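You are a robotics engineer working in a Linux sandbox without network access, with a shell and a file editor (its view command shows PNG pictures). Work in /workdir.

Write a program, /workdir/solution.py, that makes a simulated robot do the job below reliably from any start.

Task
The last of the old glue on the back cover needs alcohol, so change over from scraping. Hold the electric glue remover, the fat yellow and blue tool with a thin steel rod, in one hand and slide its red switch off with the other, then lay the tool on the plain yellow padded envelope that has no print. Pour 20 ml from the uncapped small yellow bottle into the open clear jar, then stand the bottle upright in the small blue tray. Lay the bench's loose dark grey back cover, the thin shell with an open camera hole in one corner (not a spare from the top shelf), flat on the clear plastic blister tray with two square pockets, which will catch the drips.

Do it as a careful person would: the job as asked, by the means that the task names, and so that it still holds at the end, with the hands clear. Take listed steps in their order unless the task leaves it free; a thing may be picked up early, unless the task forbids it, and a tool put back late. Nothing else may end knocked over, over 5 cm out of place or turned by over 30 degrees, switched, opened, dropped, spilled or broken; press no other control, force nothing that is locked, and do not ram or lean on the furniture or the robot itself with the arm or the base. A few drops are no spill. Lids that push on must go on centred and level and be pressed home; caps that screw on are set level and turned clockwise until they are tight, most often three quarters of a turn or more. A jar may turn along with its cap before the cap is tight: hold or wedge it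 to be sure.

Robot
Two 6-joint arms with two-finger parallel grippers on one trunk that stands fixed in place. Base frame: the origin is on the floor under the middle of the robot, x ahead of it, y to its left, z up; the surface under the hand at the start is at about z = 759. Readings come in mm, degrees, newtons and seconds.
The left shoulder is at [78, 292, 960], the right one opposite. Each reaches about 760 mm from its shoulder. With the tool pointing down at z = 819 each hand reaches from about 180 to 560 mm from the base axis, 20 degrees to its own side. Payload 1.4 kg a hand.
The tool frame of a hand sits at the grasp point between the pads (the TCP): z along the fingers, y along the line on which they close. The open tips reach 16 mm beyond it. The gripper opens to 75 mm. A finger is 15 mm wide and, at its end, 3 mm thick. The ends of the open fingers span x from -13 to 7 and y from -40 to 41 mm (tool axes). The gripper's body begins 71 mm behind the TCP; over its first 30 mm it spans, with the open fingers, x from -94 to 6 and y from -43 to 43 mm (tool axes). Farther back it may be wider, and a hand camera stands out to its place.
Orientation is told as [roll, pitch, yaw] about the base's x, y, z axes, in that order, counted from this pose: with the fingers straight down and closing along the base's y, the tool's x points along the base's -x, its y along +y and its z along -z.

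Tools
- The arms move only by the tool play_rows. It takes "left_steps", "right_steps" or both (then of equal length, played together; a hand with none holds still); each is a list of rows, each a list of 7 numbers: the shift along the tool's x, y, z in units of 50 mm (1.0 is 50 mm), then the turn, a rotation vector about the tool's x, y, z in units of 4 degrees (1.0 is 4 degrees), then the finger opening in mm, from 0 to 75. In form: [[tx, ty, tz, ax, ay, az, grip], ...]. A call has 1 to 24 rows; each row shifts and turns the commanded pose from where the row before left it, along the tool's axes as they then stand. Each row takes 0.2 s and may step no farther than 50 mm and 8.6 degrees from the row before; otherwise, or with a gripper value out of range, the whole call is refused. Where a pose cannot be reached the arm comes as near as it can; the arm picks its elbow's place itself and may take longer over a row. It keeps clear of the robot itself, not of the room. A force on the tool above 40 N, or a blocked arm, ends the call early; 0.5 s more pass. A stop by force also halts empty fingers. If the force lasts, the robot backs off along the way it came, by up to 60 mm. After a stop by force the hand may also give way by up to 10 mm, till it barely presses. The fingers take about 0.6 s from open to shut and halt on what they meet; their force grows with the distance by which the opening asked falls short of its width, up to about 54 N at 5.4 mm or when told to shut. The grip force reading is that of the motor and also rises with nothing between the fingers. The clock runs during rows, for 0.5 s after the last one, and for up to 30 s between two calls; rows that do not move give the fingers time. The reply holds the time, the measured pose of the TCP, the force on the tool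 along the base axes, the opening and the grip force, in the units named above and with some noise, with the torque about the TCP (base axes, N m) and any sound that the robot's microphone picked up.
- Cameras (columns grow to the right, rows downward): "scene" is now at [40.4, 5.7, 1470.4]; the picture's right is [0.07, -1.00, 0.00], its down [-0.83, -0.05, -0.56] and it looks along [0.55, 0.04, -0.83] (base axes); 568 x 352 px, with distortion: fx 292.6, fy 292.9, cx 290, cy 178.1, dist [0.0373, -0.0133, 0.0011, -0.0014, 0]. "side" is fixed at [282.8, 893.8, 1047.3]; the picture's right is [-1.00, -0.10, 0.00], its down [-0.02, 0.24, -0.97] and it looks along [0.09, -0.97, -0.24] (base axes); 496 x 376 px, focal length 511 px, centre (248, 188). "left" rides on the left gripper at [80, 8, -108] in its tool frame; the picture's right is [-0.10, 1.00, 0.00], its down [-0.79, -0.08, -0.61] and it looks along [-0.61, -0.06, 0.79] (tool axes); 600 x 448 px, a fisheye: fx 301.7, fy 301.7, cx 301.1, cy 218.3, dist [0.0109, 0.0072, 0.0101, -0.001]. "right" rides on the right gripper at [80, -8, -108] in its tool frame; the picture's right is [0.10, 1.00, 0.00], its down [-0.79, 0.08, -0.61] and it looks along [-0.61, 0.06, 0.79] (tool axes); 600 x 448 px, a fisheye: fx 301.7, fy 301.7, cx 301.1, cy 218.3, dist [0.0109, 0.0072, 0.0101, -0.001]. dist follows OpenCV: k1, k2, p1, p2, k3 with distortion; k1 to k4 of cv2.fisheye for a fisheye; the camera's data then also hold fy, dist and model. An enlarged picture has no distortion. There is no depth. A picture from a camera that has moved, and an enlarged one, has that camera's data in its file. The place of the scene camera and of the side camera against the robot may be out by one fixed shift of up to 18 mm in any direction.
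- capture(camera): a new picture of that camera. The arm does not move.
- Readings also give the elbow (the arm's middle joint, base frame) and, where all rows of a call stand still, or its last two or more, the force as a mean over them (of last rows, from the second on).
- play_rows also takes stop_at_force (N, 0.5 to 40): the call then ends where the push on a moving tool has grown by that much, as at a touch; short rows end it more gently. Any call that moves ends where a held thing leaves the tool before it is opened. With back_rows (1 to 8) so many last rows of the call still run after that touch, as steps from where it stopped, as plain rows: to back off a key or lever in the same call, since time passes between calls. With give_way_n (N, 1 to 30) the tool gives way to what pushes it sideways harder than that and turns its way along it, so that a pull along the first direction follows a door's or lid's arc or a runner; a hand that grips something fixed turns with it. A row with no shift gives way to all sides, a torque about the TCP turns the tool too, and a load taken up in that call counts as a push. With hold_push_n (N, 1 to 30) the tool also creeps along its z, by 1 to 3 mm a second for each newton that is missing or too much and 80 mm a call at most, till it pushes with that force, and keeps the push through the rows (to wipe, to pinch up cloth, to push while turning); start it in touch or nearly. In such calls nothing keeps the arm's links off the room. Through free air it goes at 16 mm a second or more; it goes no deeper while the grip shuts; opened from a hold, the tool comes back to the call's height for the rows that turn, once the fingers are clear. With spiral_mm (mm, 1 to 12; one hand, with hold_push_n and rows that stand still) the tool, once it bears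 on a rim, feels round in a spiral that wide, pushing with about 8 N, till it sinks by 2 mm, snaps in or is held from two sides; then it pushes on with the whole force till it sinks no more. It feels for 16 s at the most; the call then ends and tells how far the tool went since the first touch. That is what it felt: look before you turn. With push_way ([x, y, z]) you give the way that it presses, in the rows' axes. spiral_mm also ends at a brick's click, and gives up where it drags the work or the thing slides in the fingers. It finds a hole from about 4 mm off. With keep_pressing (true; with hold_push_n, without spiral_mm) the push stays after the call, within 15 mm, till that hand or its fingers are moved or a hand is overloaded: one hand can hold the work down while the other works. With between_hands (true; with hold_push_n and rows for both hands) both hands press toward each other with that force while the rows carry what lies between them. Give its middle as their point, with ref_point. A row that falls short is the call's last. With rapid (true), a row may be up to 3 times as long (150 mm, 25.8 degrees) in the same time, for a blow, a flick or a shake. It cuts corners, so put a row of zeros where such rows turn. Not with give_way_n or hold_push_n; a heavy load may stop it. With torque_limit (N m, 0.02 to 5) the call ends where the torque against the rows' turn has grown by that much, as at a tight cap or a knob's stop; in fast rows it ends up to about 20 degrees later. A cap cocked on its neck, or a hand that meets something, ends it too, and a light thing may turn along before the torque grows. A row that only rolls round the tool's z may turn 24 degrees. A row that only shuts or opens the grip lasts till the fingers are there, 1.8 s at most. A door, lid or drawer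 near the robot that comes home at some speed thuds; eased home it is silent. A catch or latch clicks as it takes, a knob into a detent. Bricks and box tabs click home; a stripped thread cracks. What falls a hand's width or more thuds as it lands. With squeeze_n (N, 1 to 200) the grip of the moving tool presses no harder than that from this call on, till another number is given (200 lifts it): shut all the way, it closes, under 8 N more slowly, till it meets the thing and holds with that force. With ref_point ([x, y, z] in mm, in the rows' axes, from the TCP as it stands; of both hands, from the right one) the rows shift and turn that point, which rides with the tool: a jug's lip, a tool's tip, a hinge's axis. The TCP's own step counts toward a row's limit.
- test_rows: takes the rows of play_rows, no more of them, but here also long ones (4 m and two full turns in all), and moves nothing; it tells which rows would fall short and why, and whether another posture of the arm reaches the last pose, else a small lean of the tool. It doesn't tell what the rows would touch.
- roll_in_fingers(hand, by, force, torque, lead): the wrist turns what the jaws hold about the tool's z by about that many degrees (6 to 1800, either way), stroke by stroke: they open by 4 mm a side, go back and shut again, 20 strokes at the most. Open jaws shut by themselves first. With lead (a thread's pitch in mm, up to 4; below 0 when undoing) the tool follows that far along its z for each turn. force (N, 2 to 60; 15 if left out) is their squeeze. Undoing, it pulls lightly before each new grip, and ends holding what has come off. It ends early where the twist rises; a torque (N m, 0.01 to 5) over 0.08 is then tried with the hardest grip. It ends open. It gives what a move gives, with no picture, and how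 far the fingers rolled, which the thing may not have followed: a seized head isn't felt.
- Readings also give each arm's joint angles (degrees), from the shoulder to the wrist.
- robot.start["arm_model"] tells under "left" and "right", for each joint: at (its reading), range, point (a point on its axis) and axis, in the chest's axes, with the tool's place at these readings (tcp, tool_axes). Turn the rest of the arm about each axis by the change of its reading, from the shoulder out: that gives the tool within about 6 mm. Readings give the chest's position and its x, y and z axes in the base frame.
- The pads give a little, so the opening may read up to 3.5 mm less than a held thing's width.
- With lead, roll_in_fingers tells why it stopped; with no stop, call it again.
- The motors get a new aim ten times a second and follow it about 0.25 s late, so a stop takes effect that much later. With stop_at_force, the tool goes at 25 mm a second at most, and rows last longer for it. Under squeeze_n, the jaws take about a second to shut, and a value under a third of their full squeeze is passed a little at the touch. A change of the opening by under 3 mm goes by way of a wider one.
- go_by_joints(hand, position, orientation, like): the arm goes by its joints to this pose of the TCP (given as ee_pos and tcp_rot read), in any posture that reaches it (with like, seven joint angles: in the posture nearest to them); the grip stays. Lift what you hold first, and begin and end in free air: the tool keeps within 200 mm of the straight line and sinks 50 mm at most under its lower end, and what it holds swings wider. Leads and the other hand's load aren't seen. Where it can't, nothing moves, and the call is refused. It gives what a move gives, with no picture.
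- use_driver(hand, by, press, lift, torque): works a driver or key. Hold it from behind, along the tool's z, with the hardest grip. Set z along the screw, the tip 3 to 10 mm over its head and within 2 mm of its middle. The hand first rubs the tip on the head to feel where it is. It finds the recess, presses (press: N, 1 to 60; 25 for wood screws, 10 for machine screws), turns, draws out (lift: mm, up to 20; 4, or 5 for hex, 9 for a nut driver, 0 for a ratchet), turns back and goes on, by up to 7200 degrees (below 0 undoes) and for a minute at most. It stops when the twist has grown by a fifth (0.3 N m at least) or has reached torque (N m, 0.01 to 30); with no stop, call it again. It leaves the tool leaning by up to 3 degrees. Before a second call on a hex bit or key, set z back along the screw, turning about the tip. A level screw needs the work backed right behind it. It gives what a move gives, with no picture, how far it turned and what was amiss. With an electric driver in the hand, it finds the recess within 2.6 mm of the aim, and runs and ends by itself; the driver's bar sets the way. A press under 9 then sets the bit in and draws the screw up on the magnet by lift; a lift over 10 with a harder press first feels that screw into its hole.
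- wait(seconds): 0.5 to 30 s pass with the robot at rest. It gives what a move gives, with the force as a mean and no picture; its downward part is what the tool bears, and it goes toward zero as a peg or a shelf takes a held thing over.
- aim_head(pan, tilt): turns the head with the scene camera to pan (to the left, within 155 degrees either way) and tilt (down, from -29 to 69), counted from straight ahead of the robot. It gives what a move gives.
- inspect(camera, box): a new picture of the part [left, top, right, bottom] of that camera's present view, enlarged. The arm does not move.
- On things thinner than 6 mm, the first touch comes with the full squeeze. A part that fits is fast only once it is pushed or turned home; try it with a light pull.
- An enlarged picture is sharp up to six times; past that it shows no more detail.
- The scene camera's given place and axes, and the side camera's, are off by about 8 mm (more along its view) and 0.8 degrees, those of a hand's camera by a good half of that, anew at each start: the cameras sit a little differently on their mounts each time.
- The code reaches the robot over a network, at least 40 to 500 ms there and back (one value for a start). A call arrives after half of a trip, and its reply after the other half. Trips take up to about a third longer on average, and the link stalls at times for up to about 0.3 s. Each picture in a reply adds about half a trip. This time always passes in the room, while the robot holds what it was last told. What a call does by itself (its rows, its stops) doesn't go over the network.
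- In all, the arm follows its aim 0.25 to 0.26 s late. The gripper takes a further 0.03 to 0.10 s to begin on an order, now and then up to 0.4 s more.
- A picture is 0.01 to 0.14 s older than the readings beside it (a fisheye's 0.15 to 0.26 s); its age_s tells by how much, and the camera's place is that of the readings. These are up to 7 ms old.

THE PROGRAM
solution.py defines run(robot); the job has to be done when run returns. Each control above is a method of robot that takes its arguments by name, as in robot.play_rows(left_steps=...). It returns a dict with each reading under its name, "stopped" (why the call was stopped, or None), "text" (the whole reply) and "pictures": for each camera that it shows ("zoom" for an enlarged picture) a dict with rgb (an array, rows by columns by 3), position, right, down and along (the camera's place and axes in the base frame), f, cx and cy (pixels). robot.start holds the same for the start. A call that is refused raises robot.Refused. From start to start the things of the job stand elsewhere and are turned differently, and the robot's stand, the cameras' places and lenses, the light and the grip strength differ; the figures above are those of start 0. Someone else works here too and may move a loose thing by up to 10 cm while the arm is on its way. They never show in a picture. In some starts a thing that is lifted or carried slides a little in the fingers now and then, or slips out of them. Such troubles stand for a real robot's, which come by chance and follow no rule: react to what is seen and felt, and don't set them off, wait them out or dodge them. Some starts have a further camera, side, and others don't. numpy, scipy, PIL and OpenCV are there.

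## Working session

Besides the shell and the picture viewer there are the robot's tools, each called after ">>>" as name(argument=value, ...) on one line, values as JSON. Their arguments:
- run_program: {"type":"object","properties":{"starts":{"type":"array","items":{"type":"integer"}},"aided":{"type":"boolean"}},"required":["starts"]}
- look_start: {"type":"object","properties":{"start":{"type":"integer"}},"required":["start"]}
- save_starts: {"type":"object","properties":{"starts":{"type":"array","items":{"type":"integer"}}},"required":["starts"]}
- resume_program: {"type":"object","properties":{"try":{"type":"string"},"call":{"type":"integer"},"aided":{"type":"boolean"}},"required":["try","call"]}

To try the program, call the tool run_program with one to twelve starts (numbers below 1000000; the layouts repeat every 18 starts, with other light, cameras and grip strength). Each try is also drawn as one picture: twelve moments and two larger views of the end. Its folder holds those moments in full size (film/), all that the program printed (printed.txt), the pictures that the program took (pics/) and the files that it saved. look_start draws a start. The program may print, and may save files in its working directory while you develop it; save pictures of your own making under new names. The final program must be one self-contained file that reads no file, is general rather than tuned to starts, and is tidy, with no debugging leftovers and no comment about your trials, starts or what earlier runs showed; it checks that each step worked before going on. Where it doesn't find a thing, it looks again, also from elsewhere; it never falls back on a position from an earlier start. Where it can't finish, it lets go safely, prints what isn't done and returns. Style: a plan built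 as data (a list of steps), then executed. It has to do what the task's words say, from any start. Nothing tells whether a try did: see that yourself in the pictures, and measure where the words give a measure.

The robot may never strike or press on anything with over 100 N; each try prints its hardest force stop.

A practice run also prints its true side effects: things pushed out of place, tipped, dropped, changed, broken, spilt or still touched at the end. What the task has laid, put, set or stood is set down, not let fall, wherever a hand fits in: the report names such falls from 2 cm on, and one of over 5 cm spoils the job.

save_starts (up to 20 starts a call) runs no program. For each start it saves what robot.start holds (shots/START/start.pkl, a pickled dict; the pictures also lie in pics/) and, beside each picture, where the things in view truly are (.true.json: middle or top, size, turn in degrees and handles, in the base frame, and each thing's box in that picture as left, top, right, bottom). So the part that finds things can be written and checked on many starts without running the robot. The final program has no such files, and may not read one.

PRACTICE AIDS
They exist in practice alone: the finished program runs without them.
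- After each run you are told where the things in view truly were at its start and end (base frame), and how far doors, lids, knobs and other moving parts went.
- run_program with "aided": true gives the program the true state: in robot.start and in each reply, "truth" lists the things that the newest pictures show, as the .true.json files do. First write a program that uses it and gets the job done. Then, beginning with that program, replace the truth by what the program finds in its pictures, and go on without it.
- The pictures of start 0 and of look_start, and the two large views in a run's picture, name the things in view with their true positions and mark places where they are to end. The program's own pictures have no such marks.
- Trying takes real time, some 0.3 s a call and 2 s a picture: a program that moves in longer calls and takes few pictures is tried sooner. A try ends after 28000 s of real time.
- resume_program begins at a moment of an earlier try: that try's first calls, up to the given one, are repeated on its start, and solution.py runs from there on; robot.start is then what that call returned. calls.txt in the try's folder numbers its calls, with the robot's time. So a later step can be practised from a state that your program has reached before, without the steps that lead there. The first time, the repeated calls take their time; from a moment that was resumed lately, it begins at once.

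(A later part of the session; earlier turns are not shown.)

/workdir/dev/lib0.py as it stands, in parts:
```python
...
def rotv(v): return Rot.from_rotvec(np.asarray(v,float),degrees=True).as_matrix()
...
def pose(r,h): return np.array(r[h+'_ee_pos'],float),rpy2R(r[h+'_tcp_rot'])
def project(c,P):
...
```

>>> run_program(starts=[5], aided=true)

```text
start 5: the program ran to its end; ended at 25 s after 34 calls; force stops 0; side effects: none; picture: runs/003_start5/film.png
truly, at the start (base frame, mm): electric glue remover middle [533.0, 179.0, 772.0], turned -38.0 degrees; glue remover switch middle [532.0, 179.0, 787.0], slid to 6.0 (shut 0.0, open 6.0); wide padded envelope middle [410.0, 338.0, 761.0], turned -59.0 degrees; yellow needle bottle middle [325.0, -120.0, 806.0], turned -22.0 degrees; alcohol jar middle [389.0, -3.0, 791.0], turned 6.0 degrees; screw tray middle [281.0, 7.0, 765.0], turned 104.0 degrees; phone back cover middle [256.0, -235.0, 760.0], turned 169.0 degrees; two-pocket blister tray middle [400.0, -277.0, 761.0], turned 168.0 degrees; charging cable middle [535.0, -351.0, 762.0]; replacement screen middle [608.0, -207.0, 761.0], turned -29.0 degrees; clamping rubber band middle [645.0, -295.0, 766.0]; rubber-banded phone middle [645.0, -295.0, 766.0], turned -24.0 degrees; charging board middle [602.0, -95.0, 761.0], turned -94.0 degrees; charging plug middle [546.0, -49.0, 767.0], turned -9.0 degrees; needle cap middle [450.0, 450.0, 783.0], turned -90.0 degrees; glue tube cap middle [680.0, -430.0, 773.0], turned -90.0 degrees
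truly, at the end (base frame, mm): electric glue remover middle [533.0, 179.0, 772.0], turned -38.0 degrees; glue remover switch middle [532.0, 179.0, 787.0], slid to 6.0 (shut 0.0, open 6.0); wide padded envelope middle [410.0, 338.0, 761.0], turned -59.0 degrees; yellow needle bottle middle [325.0, -120.0, 806.0], turned -22.0 degrees; alcohol jar middle [389.0, -3.0, 791.0], turned 6.0 degrees; screw tray middle [281.0, 7.0, 765.0], turned 104.0 degrees; phone back cover middle [256.0, -235.0, 760.0], turned 169.0 degrees; two-pocket blister tray middle [400.0, -277.0, 761.0], turned 168.0 degrees; opened phone middle [561.0, 48.0, 766.0], turned -9.0 degrees; glue remover rod middle [594.0, 131.0, 773.0], turned to 183619.5 degrees (shut 0.0, open 360.0); screwdriver swivel middle [592.0, 169.0, 768.0], turned to 0.0 degrees (shut 0.0, open 360.0); red silicone mat top [638.0, 25.0, 762.0], turned -90.0 degrees; camera bezel middle [625.0, 79.0, 764.0], turned -10.0 degrees; charging plug middle [546.0, -49.0, 767.0], turned -9.0 degrees; red-capped screwdriver middle [654.0, 174.0, 765.0], turned -176.0 degrees; charging board middle [602.0, -95.0, 761.0], turned -94.0 degrees
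truly, parts that move: glue remover switch slides from 0 (shut) to 6 (open) mm: 6 at the start, 6 to 6 on the way, 6 at the end; screwdriver swivel turns from 0 (shut) to 360 (open) degrees: 0 at the start, 0 to 0 on the way, 0 at the end; glue remover rod turns from 0 (shut) to 360 (open) degrees: 84784.5 at the start, 84784.5 to 183620 on the way, 183620 at the end
: [101.0, 36.0, 25.0], 'yaw': -38.0, 'tilt': 0, 'foot_top_z': [760.0, 785.0]}, {'name': 'glue remover switch', 'centre': [532.0, 179.0, 787.0], 'handles': [[532.0, 179.0, 788.0]], 'moves': 'slides', 'axis': [0.79, -0.61, 0.0], 'now': 6.0, 'shut_open': [0.0, 6.0]}, {'name': 'wide padded envelope', 'centre': [410.0, 338.0, 761.0], 'size': [92.0, 172.0, 3.0], 'yaw': -59.0, 'tilt': 0, 'foot_top_z': [759.0, 762.0]}, {'name': 'yellow needle bottle', 'centre': [325.0, -120.0, 806.0], 'size': [36.0, 36.0, 95.0], 'yaw': -22.0, 'tilt': 0, 'foot_top_z': [759.0, 854.0]}, {'name': 'alcohol jar', 'centre': [389.0, -3.0, 791.0], 'size': [60.0, 60.0, 64.0], 'yaw': 6.0, 'tilt': 0, 'foot_top_z': [759.0, 823.0]}, {'name': 'screw tray', 'centre': [281.0, 7.0, 765.0], 'size': [80.0, 56.0, 12.0], 'yaw': 104.0, 'tilt': 0, 'foot_top_z': [759.0, 771.0]}, {'name': 'phone back cover', 'centre': [256.0, -235.0, 760.0], 'size': [73.0, 158.0, 2.0], 'yaw': 169.0, 'tilt': 0, 'foot_top_z': [759.0, 761.0]}, {'name': 'two-pocket blister tray', 'centre': [400.0, -277.0, 761.0], 'size': [104.0, 172.0, 4.0], 'yaw': 168.0, 'tilt': 0, 'foot_top_z': [759.0, 763.0]}, {'name': 'opened phone', 'centre': [561.0, 48.0, 766.0], 'size': [74.0, 160.0, 7.0], 'yaw': -9.0, 'tilt': 0, 'foot_top_z': [762.0, 769.0]}, {'name': 'glue remover rod', 'centre': [594.0, 131.0, 773.0], 'moves': 'turns', 'axis': [0.79, -0.61, 0.0], 'pivot': [575.0, 146.0, 773.0], 'now':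 181301.0, 'shut_open': [0.0, 360.0]}, {'name': 'screwdriver swivel', 'centre': [592.0, 169.0, 768.0], 'moves': 'turns', 'axis': [-1.0, -0.07, 0.04], 'pivot': [592.0, 169.0, 768.0], 'now': 0.0, 'shut_open': [0.0, 360.0]}, {'name': 'red silicone mat', 'top': [638.0, 25.0, 762.0], 'size': [190.0, 80.0], 'yaw': -90.0}, {'name': 'camera bezel', 'centre': [625.0, 79.0, 764.0], 'size': [32.0, 45.0, 4.0], 'yaw': -10.0, 'tilt': 0, 'foot_top_z': [762.0, 765.0]}, {'name': 'charging plug', 'centre': [546.0, -49.0, 767.0], 'size': [11.0, 6.0, 34.0], 'yaw': -9.0, 'tilt': 90, 'foot_top_z': [764.0, 770.0]}, {'name': 'red-capped screwdriver', 'centre': [654.0, 174.0, 765.0], 'size': [116.0, 8.0, 8.0], 'yaw': -176.0, 'tilt': 3, 'foot_top_z': [759.0, 772.0]}, {'name': 'charging board', 'centre': [602.0, -95.0, 761.0], 'size': [30.0, 10.0, 3.0], 'yaw': -94.0, 'tilt': 0, 'foot_top_z': [760.0, 763.0]}]
left hand would fall short: row 2 (row 2: the arm can't take that pose from this posture; short by 124.0 mm and 0.0 degrees; no clear posture reaches the last pose from here)
```

```bash
cd /workdir; cut -c1-420 runs/003_start5/printed.txt; ls runs/003_start5/pics/*.png; cat > dev/mont.py <<'E'
import cv2,numpy as np,sys
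def mont(files,out,cols=3,w=600):
    ims=[]
    for f in files:
        i=cv2.imread(f) if isinstance(f,str) else f
        i=cv2.resize(i,(w,int(i.shape[0]*w/i.shape[1])),interpolation=cv2.INTER_AREA if w<i.shape[1] else cv2.INTER_CUBIC)
        if isinstance(f,str): cv2.putText(i,'/'.join(f.split('/')[-3::2]),(5,15),0,0.5,(0,255,255),1)
        ims.append(i)
    h=max(i.shape[0] for i in ims)
    ims=[cv2.copyMakeBorder(i,0,h-i.shape[0],0,0,0) for i in ims]
    while len(ims)%cols: ims.append(np.zeros_like(ims[0]))
    cv2.imwrite(out,np.vstack([np.hstack(ims[i:i+cols]) for i in range(0,len(ims),cols)]))
if __name__=='__main__': mont(sys.argv[4:],sys.argv[1],int(sys.argv[2]),int(sys.argv[3]))
E
python3 dev/mont.py /tmp/a.png 3 600 runs/003_start5/pics/*zoom*.png
```

```text
electric glue remover {'position': array([  30.8,   10.7, 1462. ]), 'right': array([ 0.1382, -0.9904,  0.    ]), 'down': array([-0.8752, -0.1221, -0.4681]), 'along': array([ 0.4636,  0.0647, -0.8837]), 'f': 1506.4, 'cx': 458.8, 'cy': 418.2, 'age_s': 0.034, 'rgb': (351, 568, 3)}
yellow needle bottle {'position': array([  30.8,   10.7, 1462. ]), 'right': array([ 0.1382, -0.9904,  0.    ]), 'down': array([-0.8752, -0.1221, -0.4681]), 'along': array([ 0.4636,  0.0647, -0.8837]), 'f': 1504.9, 'cx': -72.2, 'cy': 37.2, 'age_s': 0.031, 'rgb': (351, 568, 3)}
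alcohol jar {'position': array([  30.8,   10.7, 1462. ]), 'right': array([ 0.1382, -0.9904,  0.    ]), 'down': array([-0.8752, -0.1221, -0.4681]), 'along': array([ 0.4636,  0.0647, -0.8837]), 'f': 1502.6, 'cx': 163.3, 'cy': 176.1, 'age_s': 0.052, 'rgb': (351, 568, 3)}
phone back cover {'position': array([  30.8,   10.7, 1462. ]), 'right': array([ 0.1382, -0.9904,  0.    ]), 'down': array([-0.8752, -0.1221, -0.4681]), 'along': array([ 0.4636,  0.0647, -0.8837]), 'f': 1507.0, 'cx': -294.2, 'cy': -166.9, 'age_s': 0.04, 'rgb': (351, 568, 3)}
two-pocket blister tray {'position': array([  30.8,   10.7, 1462. ]), 'right': array([ 0.1382, -0.9904,  0.    ]), 'down': array([-0.8752, -0.1221, -0.4681]), 'along': array([ 0.4636,  0.0647, -0.8837]), 'f': 1509.0, 'cx': -367.6, 'cy': 97.5, 'age_s': 0.047, 'rgb': (351, 568, 3)}
6.08 times; it has an f, cx and cy of its own
left cmd [330 330 950] err [0.6 0.1 2.6] [ 0.3 -0.5 -0.2] q [-5.3, 9.4, 0.0, 100.6, 69.5, 90.3, -5.5] F [2.9, 0.8, 1.3] w 75.0 None
left cmd [503. 199. 850.] err [-1.4  2.1  3.1] [ 0.5 -0.5  0.6] q [12.8, 39.9, 0.0, 78.9, 47.1, 84.3, -24.0] F [-9.9, 2.0, -1.1] w 75.0 None
right cmd [ 286. -235.  884.] err [ 0.  -0.5 -1.6] [-0.2  0.5  0.2] q [13.5, 6.1, 0.0, 121.0, 53.4, 90.1, 13.3] F [5.3, 0.7, 0.6] w 75.2 None
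right cmd [ 286. -235.  820.] err [2.7 0.8 2.5] [ 0.1 -0.8  0.2] q [13.6, 12.6, 0.0, 128.8, 37.8, 90.1, 13.4] F [0.4, 0.3, 2.9] w 75.2 None
right cmd [ 286. -235.  920.] err [-2.3 -0.9 -4.3] [-0.3  0.8  0.2] q [13.6, 3.4, 0.0, 116.0, 61.4, 90.1, 13.4] F [-0.4, -0.6, -2.8] w 75.2 None
right cmd [ 286. -235.  820.] err [2.2 0.3 3.9] [ 0.1 -0.8  0.1] q [13.6, 12.3, 0.0, 128.9, 38.0, 90.1, 13.4] F [0.7, -0.6, 2.5] w 75.2 None
right cmd [ 286. -235.  920.] err [-1.9 -1.3 -3.9] [-0.3  0.7  0.2] q [13.5, 3.4, 0.0, 115.9, 61.4, 90.1, 13.3] F [2.7, 1.0, -1.0] w 75.2 None
right cmd [ 286. -235.  820.] err [3.2 0.  2.9] [ 0.1 -0.8  0. ] q [13.5, 12.6, 0.0, 128.7, 37.9, 90.1, 13.4] F [-0.2, 0.3, 2.4] w 75.2 None
right cmd [ 286. -235.  920.] err [-1.9 -0.7 -4.8] [-0.3  0.7  0.2] q [13.6, 3.5, 0.0, 116.0, 61.3, 90.1, 13.4] F [-2.4, -1.3, -2.2] w 75.2 None
right cmd [ 286. -235.  820.] err [2.6 0.9 2.5] [ 0.1 -0.8  0.1] q [13.6, 12.6, 0.0, 128.9, 37.8, 90.1, 13.5] F [0.4, 0.1, 2.3] w 75.2 None
right cmd [ 286. -235.  930.] err [-2.6 -0.8 -4.4] [-0.2  0.7  0.1] q [13.6, 2.8, 0.0, 114.3, 63.6, 90.1, 13.4] F [-1.3, -1.4, -1.7] w 75.2 None
left cmd [400 250 900] err [ 1.2  0.9 -1.5] [0.4 0.5 0.2] q [2.9, 6.8, 0.0, 117.5, 34.8, 68.9, -43.0] F [5.0, 0.1, 0.6] w 75.0 None
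left cmd [400 130 860] err [1.8 0.9 4.6] [ 0.  -0.7  0.5] q [17.8, 13.2, 0.0, 122.1, 16.7, 59.9, -44.3] F [-1.9, 1.6, 1.9] w 75.0 None
[{'name': 'electric glue remover', 'centre': [533.0, 179.0, 772.0], 'size': [101.0, 36.0, 25.0], 'yaw': -38.0, 'tilt': 0, 'foot_top_z': [760.0, 785.0]}, {'name': 'glue remover switch', 'centre': [532.0, 179.0, 787.0], 'handles': [[532.0, 179.0, 788.0]], 'moves': 'slides', 'axis': [0.79, -0.61, 0.0], 'now': 6.0, 'shut_open': [0.0, 6.0]}, {'name': 'wide padded envelope', 'centre': [410.0, 338.0, 761.0], 'size': [92.0, 
left hand would fall short: row 2 (row 2: the arm can't take that pose from this posture; short by 124.0 mm and 0.0 degrees; no clear posture reaches the last pose from here)
runs/003_start5/pics/000_left.png
runs/003_start5/pics/000_right.png
runs/003_start5/pics/000_scene.png
runs/003_start5/pics/000_side.png
runs/003_start5/pics/001_scene.png
runs/003_start5/pics/002_zoom.png
runs/003_start5/pics/003_scene.png
runs/003_start5/pics/004_zoom.png
runs/003_start5/pics/005_scene.png
runs/003_start5/pics/006_zoom.png
runs/003_start5/pics/007_scene.png
runs/003_start5/pics/008_zoom.png
runs/003_start5/pics/009_scene.png
runs/003_start5/pics/010_zoom.png
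runs/003_start5/pics/013_left.png
runs/003_start5/pics/014_zoom.png
runs/003_start5/pics/018_right.png
runs/003_start5/pics/019_zoom.png
runs/003_start5/pics/020_right.png
runs/003_start5/pics/021_zoom.png
runs/003_start5/pics/033_left.png
runs/003_start5/pics/034_zoom.png
runs/003_start5/pics/035_left.png
runs/003_start5/pics/036_zoom.png
```

View /tmp/a.png

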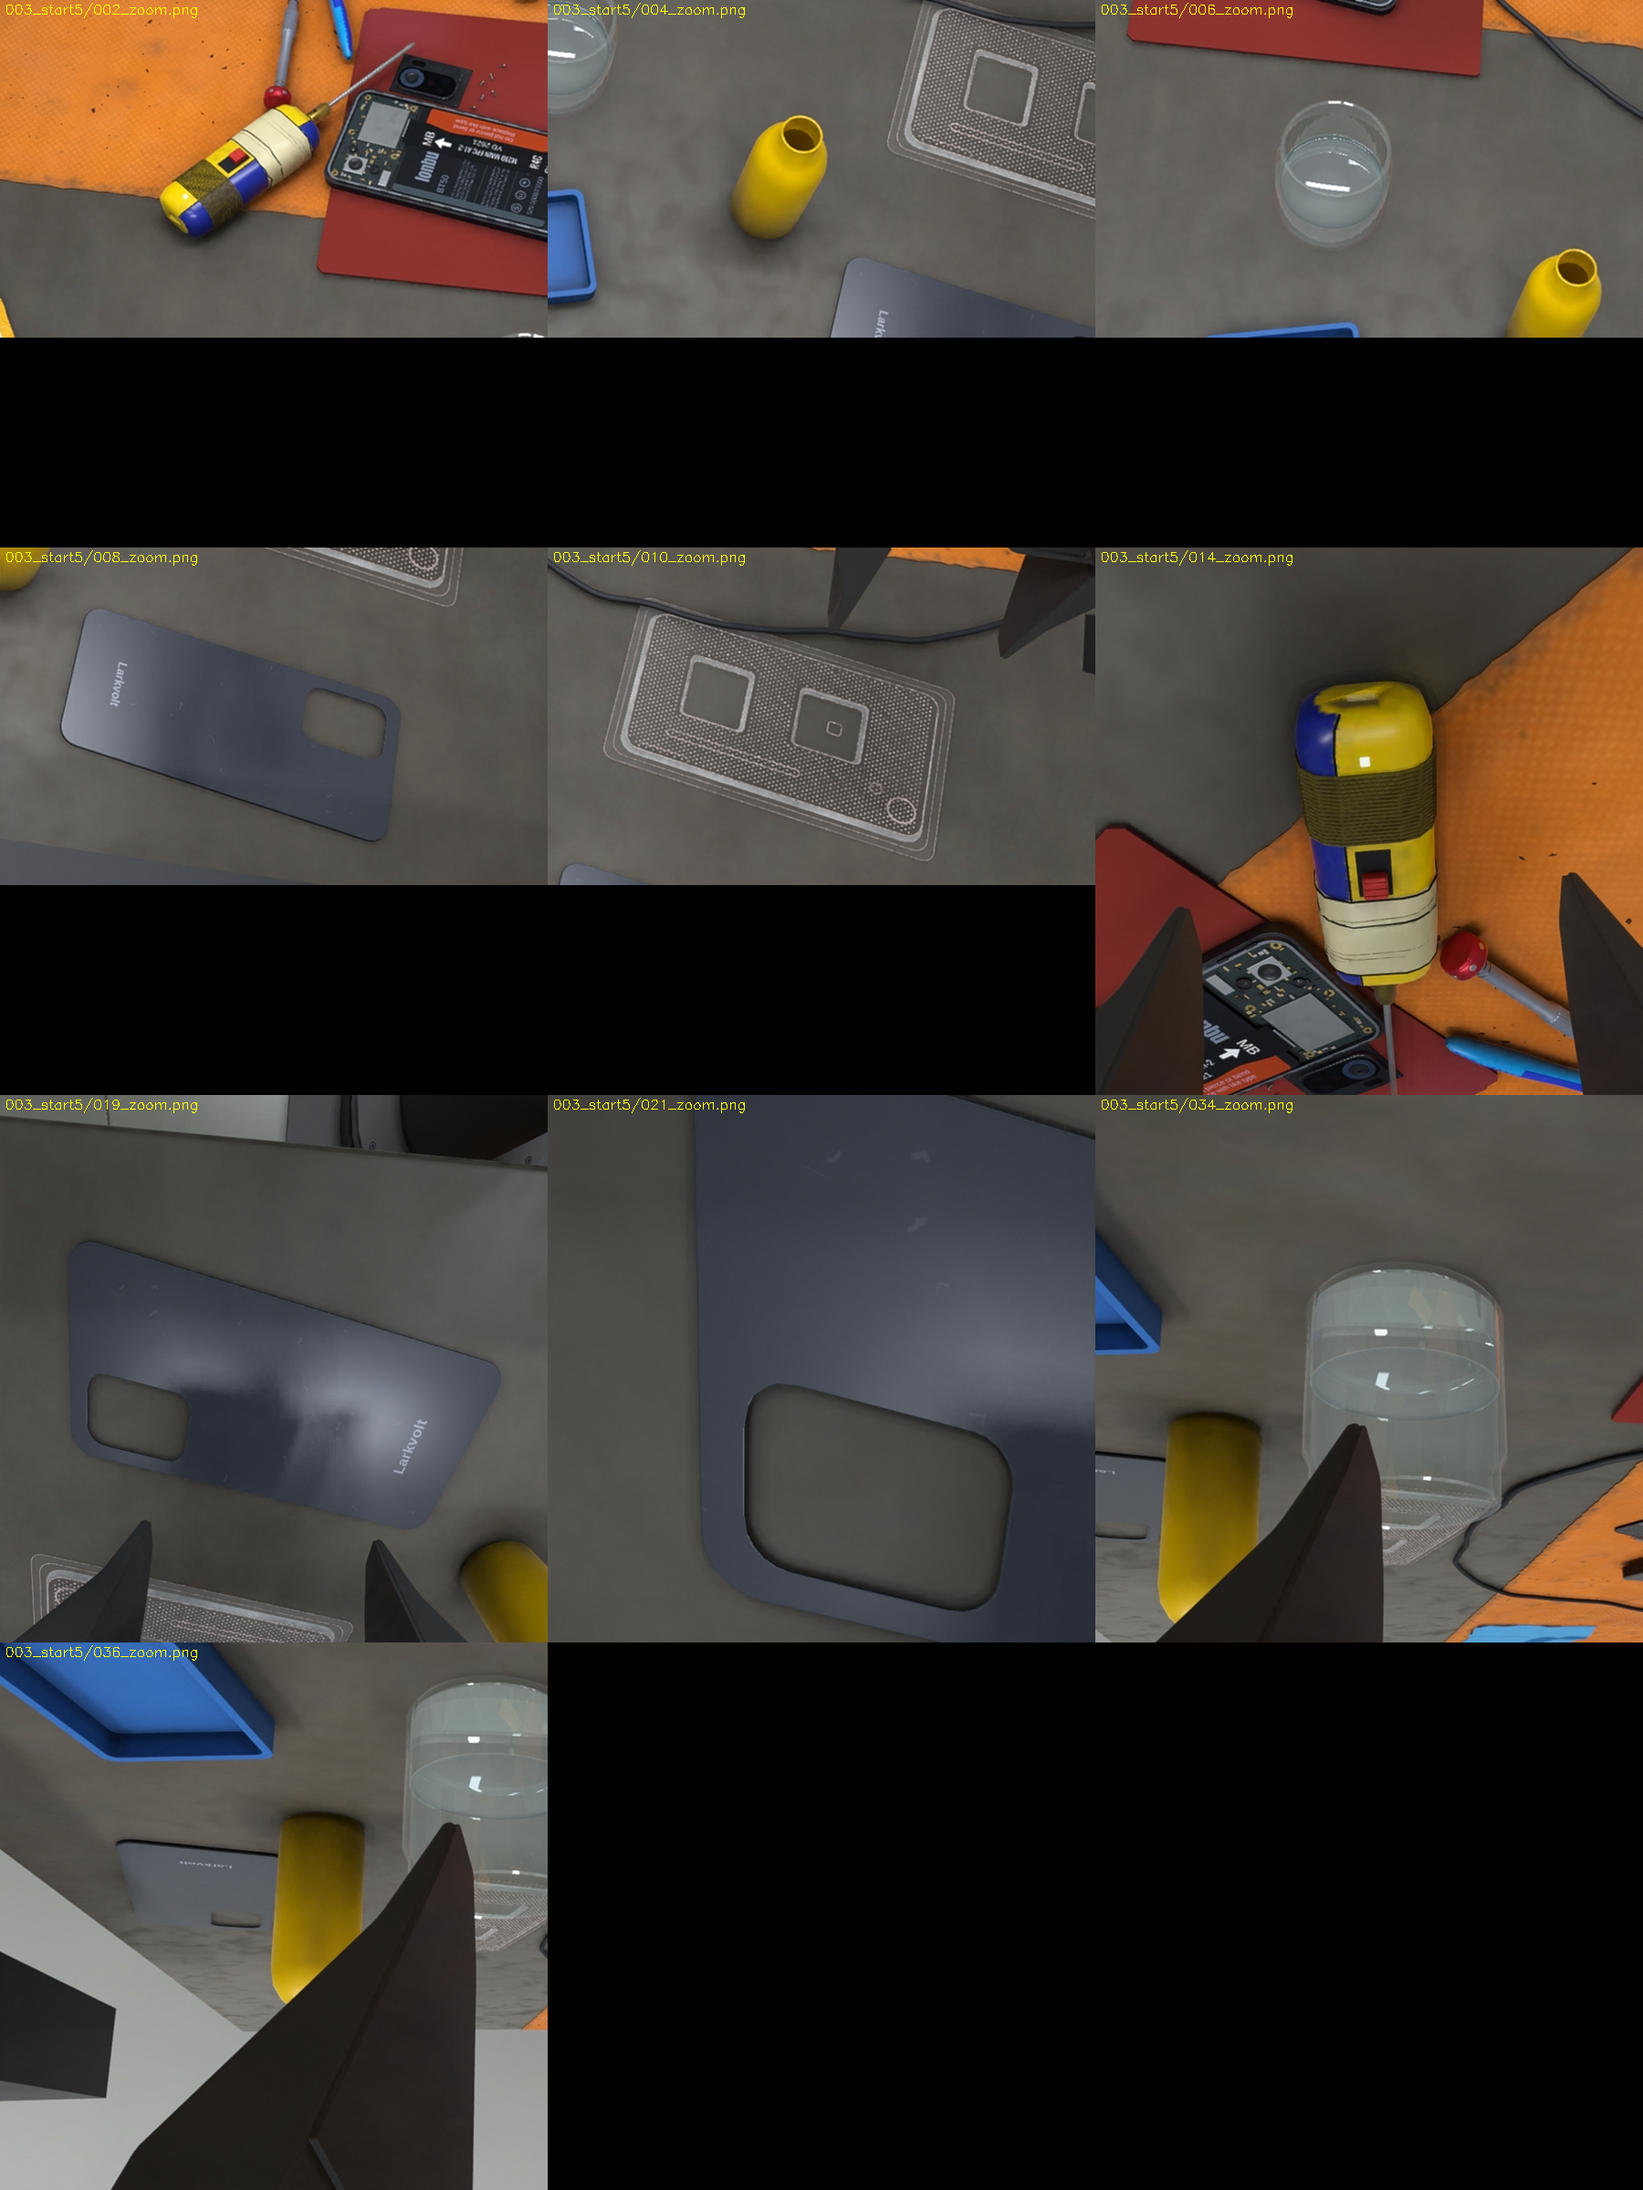

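```bash
cd /workdir/runs/003_start5/pics; for f in 013_left 014_zoom 018_right 019_zoom 033_left 034_zoom 001_scene; do cat $f.json; python3 -c "import cv2;print(cv2.imread('$f.png').shape)"; done; cd /workdir; python3 dev/mont.py /tmp/a.png 2 800 runs/003_start5/pics/{034_zoom,014_zoom,033_left,013_left}.png
```

```text
{"position": [422.7, 269.8, 936.4], "right": [0.6787, 0.7334, 0.0379], "down": [0.4235, -0.4331, 0.7957], "along": [0.6, -0.5239, -0.6046], "f": 301.7, "cx": 301.1, "cy": 218.3, "fy": 301.7, "dist": [0.0109, 0.0072, 0.0101, -0.001], "model": "fisheye", "age_s": 0.175}(448, 600, 3)
{"position": [422.7, 269.8, 936.4], "right": [0.6787, 0.7334, 0.038], "down": [0.4234, -0.433, 0.7957], "along": [0.6, -0.524, -0.6045], "f": 811.9, "cx": 293.6, "cy": 489.7, "age_s": 0.204}(600, 600, 3)
{"position": [207.5, -242.6, 929.6], "right": [-0.1018, 0.9948, 0.0009], "down": [0.7791, 0.0792, 0.6219], "along": [0.6186, 0.0641, -0.7831], "f": 301.7, "cx": 301.1, "cy": 218.3, "fy": 301.7, "dist": [0.0109, 0.0072, 0.0101, -0.001], "model": "fisheye", "age_s": 0.198}(448, 600, 3)
{"position": [207.5, -242.7, 929.7], "right": [-0.1016, 0.9949, 0.0008], "down": [0.7796, 0.0791, 0.6214], "along": [0.6181, 0.0638, -0.7835], "f": 452.3, "cx": 290.4, "cy": 514.6, "age_s": 0.174}(600, 600, 3)
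{"position": [363.5, 255.8, 894.7], "right": [0.9577, 0.2776, 0.0749], "down": [-0.0109, -0.2252, 0.9742], "along": [0.2873, -0.9339, -0.2127], "f": 301.7, "cx": 301.1, "cy": 218.3, "fy": 301.7, "dist": [0.0109, 0.0072, 0.0101, -0.001], "model": "fisheye", "age_s": 0.199}(448, 600, 3)
{"position": [363.5, 255.8, 894.8], "right": [0.9577, 0.2778, 0.075], "down": [-0.011, -0.2251, 0.9742], "along": [0.2875, -0.9338, -0.2126], "f": 1013.6, "cx": 533.7, "cy": 480.1, "age_s": 0.174}(600, 600, 3)
{"position": [30.8, 10.7, 1462.0], "right": [0.1382, -0.9904, 0.0], "down": [-0.8752, -0.1221, -0.4681], "along": [0.4636, 0.0647, -0.8837], "f": 248.3, "cx": 290.0, "cy": 178.1, "fy": 248.5, "dist": [0.0373, -0.0133, 0.0011, -0.0014, 0], "model": "radial", "age_s": 0.035}(352, 568, 3)
```

View /tmp/a.png

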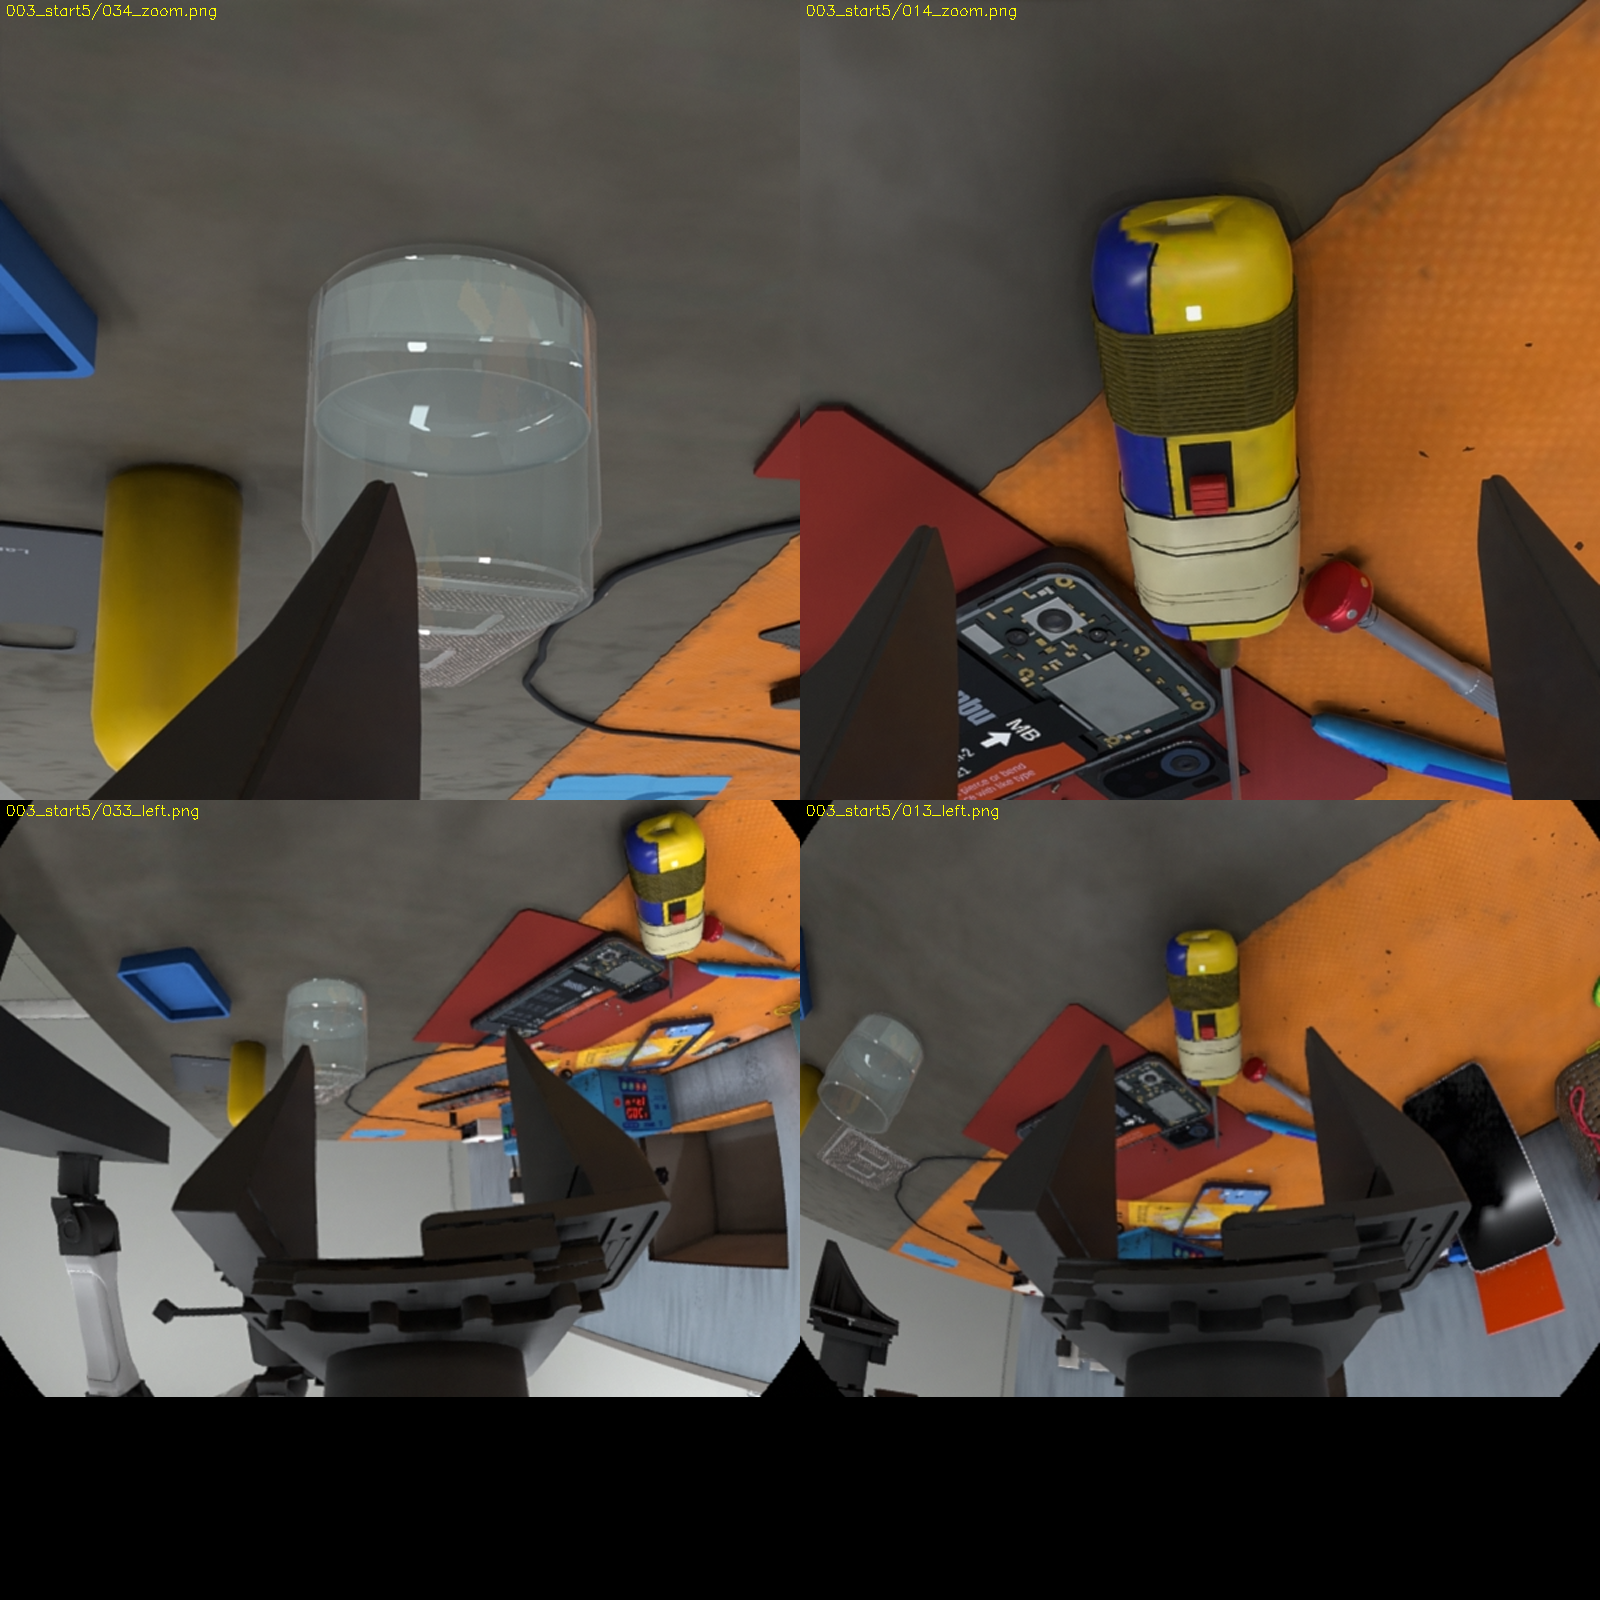

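View /workdir/runs/003_start5/film.png

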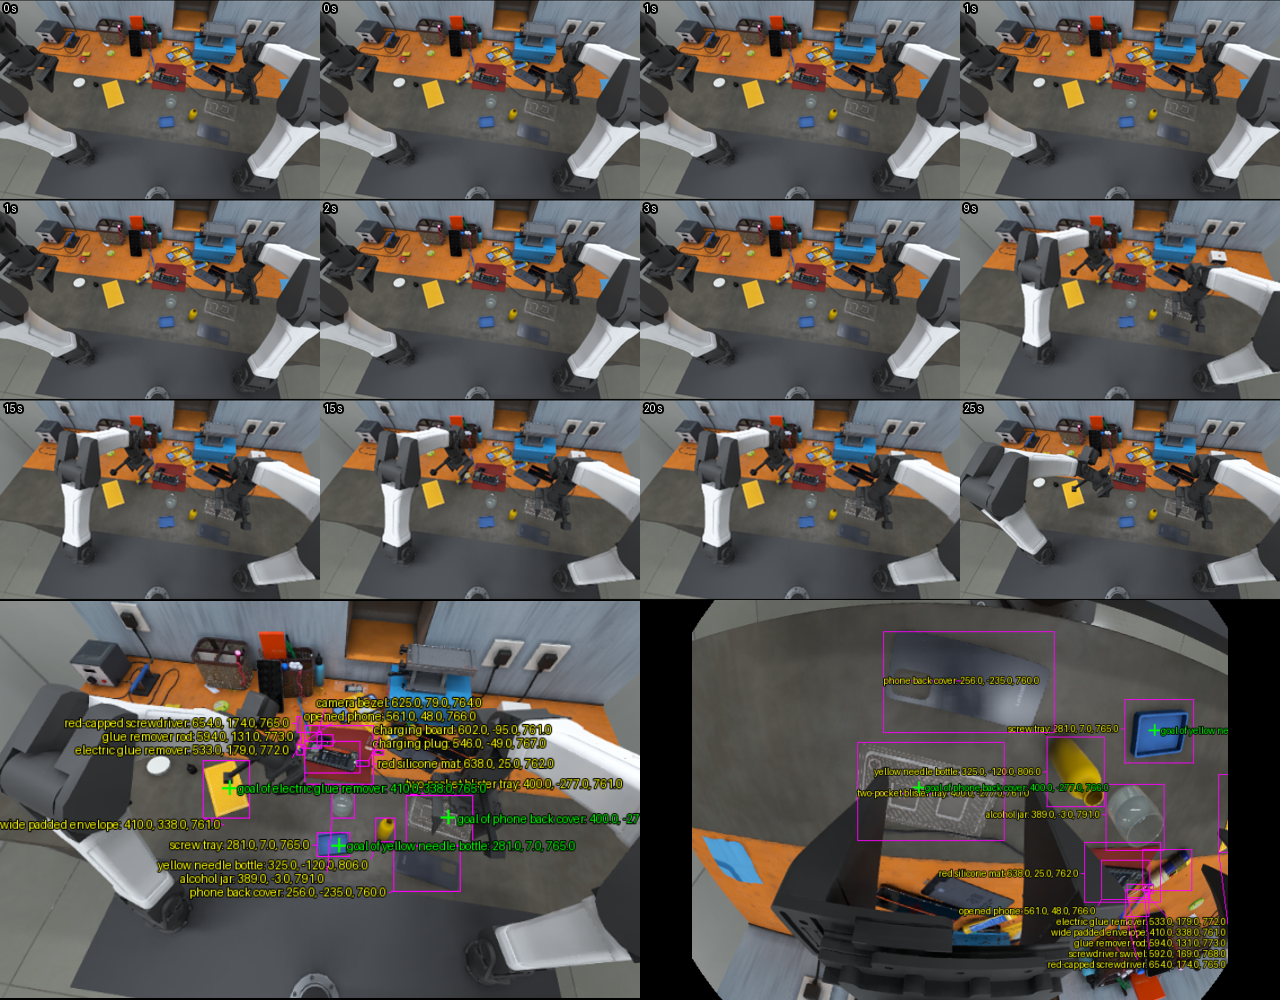

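```bash
cd /workdir/dev; cat > fitbox.py <<'E'
from lib0 import *
from scipy.optimize import least_squares
import itertools
def corr(c,x):
    R=rotv(x[3:6]);d=dict(c);d['position']=c['position']+x[:3]
    for k in('right','down','along'):d[k]=R@c[k]
    return d
for s in range(18):
    st=pickle.load(open(f'../shots/{s}/start.pkl','rb'))
    for cam in('scene','left','right'):
        c=st['pictures'][cam];h,w=c['rgb'].shape[:2]
        T=[t for t in json.load(open(f'../shots/{s}/pics/000_{cam}.true.json'))['things'] if 'box' in t and 'size' in t and t.get('tilt')==0 and 'centre' in t]
        T=[t for t in T if t['box'][0]>1 and t['box'][1]>1 and t['box'][2]<w-2 and t['box'][3]<h-2]
        def res(x):
            d=corr(c,x);o=[]
            for t in T:
                P=np.array(list(itertools.product([-.5,.5],repeat=3)))*t['size']@rotv([0,0,t['yaw']]).T+t['centre']
                u=project(d,P);e=np.r_[u.min(0),u.max(0)]-t['box']
                o+=[(e[0]+e[2])/2,(e[1]+e[3])/2]
            return np.array(o)
        if len(T)<5: continue
        r=least_squares(res,np.zeros(6),loss='soft_l1',f_scale=.7)
        ex=''
        if cam!='scene':
            p,R=pose(st,cam); ex=np.round(r.x[:3]+rotv(r.x[3:])@(p-c['position'])-(p-c['position']),1)
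        print(s,cam,len(T),np.round(r.x,1),'med',np.round(np.median(abs(r.fun)),2),'tcp',ex, (c['f'],c['rgb'].shape))
E
python3 fitbox.py
```

```text
0 scene 11 [  6.8 -11.3   8.8  -0.2   0.2  -1.1] med 0.22 tcp  (292.6, (352, 568, 3))
0 left 8 [  9.2   5.6 -10.2  -2.6  -0.4   2.2] med 1.0 tcp [10.3  3.7 -9.2] (301.7, (448, 600, 3))
1 scene 10 [ 3.2 14.   2.1 -0.4  1.2 -0.5] med 0.25 tcp  (249.2, (352, 568, 3))
1 left 9 [ 2.5 -2.7  7.9  1.9  0.9  2.7] med 0.67 tcp [1.1 4.6 6.5] (301.7, (448, 600, 3))
1 right 6 [ 0.9 -8.5  8.8 -1.2  1.   6.4] med 0.95 tcp [-2.2 -2.   7.2] (301.7, (448, 600, 3))
2 scene 9 [ 7.1 14.3 -1.6  0.   0.   0.6] med 0.34 tcp  (253.3, (352, 568, 3))
2 left 9 [-3.3 -9.   1.2  2.7 -0.9  2. ] med 0.83 tcp [-1.4 -1.1  2.2] (301.7, (448, 600, 3))
3 scene 9 [13.7 -9.   4.6 -0.6  0.6 -0. ] med 0.28 tcp  (226.9, (352, 568, 3))
3 left 9 [-14.1  -2.6  -5.6   0.7  -3.4   1.3] med 0.35 tcp [-7.7  0.7 -0.7] (301.7, (448, 600, 3))
4 scene 12 [ 10.9 -20.5   4.8   0.8   1.1   0.4] med 0.28 tcp  (275.7, (352, 568, 3))
4 left 9 [ 8.2  3.2 11.  -1.3  1.3 -1. ] med 0.46 tcp [ 5.6 -0.6  9.5] (301.7, (448, 600, 3))
5 scene 10 [ 10.7 -27.   11.7   0.3   0.7   0.3] med 0.37 tcp  (248.3, (352, 568, 3))
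5 left 8 [ 1.3 -8.5 11.8 -0.6  1.1  0.3] med 0.3 tcp [-0.8 -9.2 10.3] (301.7, (448, 600, 3))
6 scene 10 [-17.2 -13.   -4.    1.4  -0.4  -0. ] med 0.4 tcp  (244.2, (352, 568, 3))
6 left 8 [ 1.3 -7.9 11.7 -0.4  0.4  3.4] med 0.33 tcp [ 0.8 -3.8 11.2] (301.7, (448, 600, 3))
7 scene 9 [ 2.3 -0.6  2.3  0.8  1.5  0.5] med 0.38 tcp  (252.6, (352, 568, 3))
7 left 9 [ 6.3 -4.9  5.2  1.2  2.   2.7] med 0.88 tcp [2.8 1.2 2.4] (301.7, (448, 600, 3))
8 scene 10 [19.1  7.   2.7 -1.   1.1 -1.2] med 0.41 tcp  (284.0, (352, 568, 3))
8 left 9 [-6.8 -8.1  8.4 -1.2 -2.7  4. ] med 0.81 tcp [-1.5 -4.4 12.4] (301.7, (448, 600, 3))
9 scene 9 [ -6.6  -4.2 -22.   -0.5  -1.9   0.1] med 0.5 tcp  (287.4, (352, 568, 3))
9 left 7 [-11.4  -7.6  -7.6   3.5  -1.9   3.1] med 0.68 tcp [-7.9  3.3 -5. ] (301.7, (448, 600, 3))
9 right 9 [ 1.5 -1.8  0.7  1.  -0.   1.1] med 1.36 tcp [1.3 1.6 0.9] (301.7, (448, 600, 3))
10 scene 12 [ 14.6 -15.7   5.2   0.    0.    0.4] med 0.29 tcp  (278.1, (352, 568, 3))
10 left 8 [-3.1  4.  -9.6  0.4 -4.6  0.1] med 0.45 tcp [ 5.3  4.9 -2.9] (301.7, (448, 600, 3))
11 scene 9 [ -9.9 -11.6 -11.5  -0.   -0.    0.4] med 0.36 tcp  (219.6, (352, 568, 3))
11 left 7 [-0.2 -5.2  2.3  2.7  0.5 -1.6] med 0.24 tcp [-1.3 -2.4  1.3] (301.7, (448, 600, 3))
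12 scene 11 [ 2.7  1.5 11.6 -0.4 -0.5 -0. ] med 0.24 tcp  (226.0, (352, 568, 3))
12 left 7 [ 1.   4.4 -4.2 -0.1 -0.6  1.4] med 0.28 tcp [ 2.2  6.2 -3.4] (301.7, (448, 600, 3))
13 scene 9 [14.  -7.5 13.4 -1.3  0.4  0.6] med 0.08 tcp  (217.7, (352, 568, 3))
13 left 10 [-7.5 -4.3  7.2 -1.4 -1.6 -2. ] med 0.81 tcp [-4.8 -9.7  9.8] (301.7, (448, 600, 3))
14 scene 9 [20.6  6.3 13.3 -0.5  1.3  0.1] med 0.31 tcp  (221.4, (352, 568, 3))
14 left 9 [ 1.  -3.2  5.  -0.8 -0.2  0.8] med 0.77 tcp [ 1.5 -3.6  5.4] (301.7, (448, 600, 3))
15 scene 11 [ 11.7  -3.4 -11.   -0.    0.2  -0.6] med 0.18 tcp  (224.1, (352, 568, 3))
15 left 9 [ 2.9 -3.9  6.7 -1.6 -0.   0.4] med 0.43 tcp [ 3.  -6.4  7. ] (301.7, (448, 600, 3))
16 scene 9 [16.6 13.2 -8.2  0.3  0.8  0.2] med 0.19 tcp  (213.4, (352, 568, 3))
16 left 9 [-11.3   1.9   8.4   0.2  -0.1  -0.7] med 0.85 tcp [-11.2   1.4   8.6] (301.7, (448, 600, 3))
17 scene 9 [ 24.6   3.1 -20.4  -0.8   0.7  -0.6] med 0.27 tcp  (228.2, (352, 568, 3))
17 left 6 [-0.5  8.4 -1.6 -1.5 -3.3  3.3] med 1.0 tcp [ 6.2 10.4  3.4] (301.7, (448, 600, 3))
```

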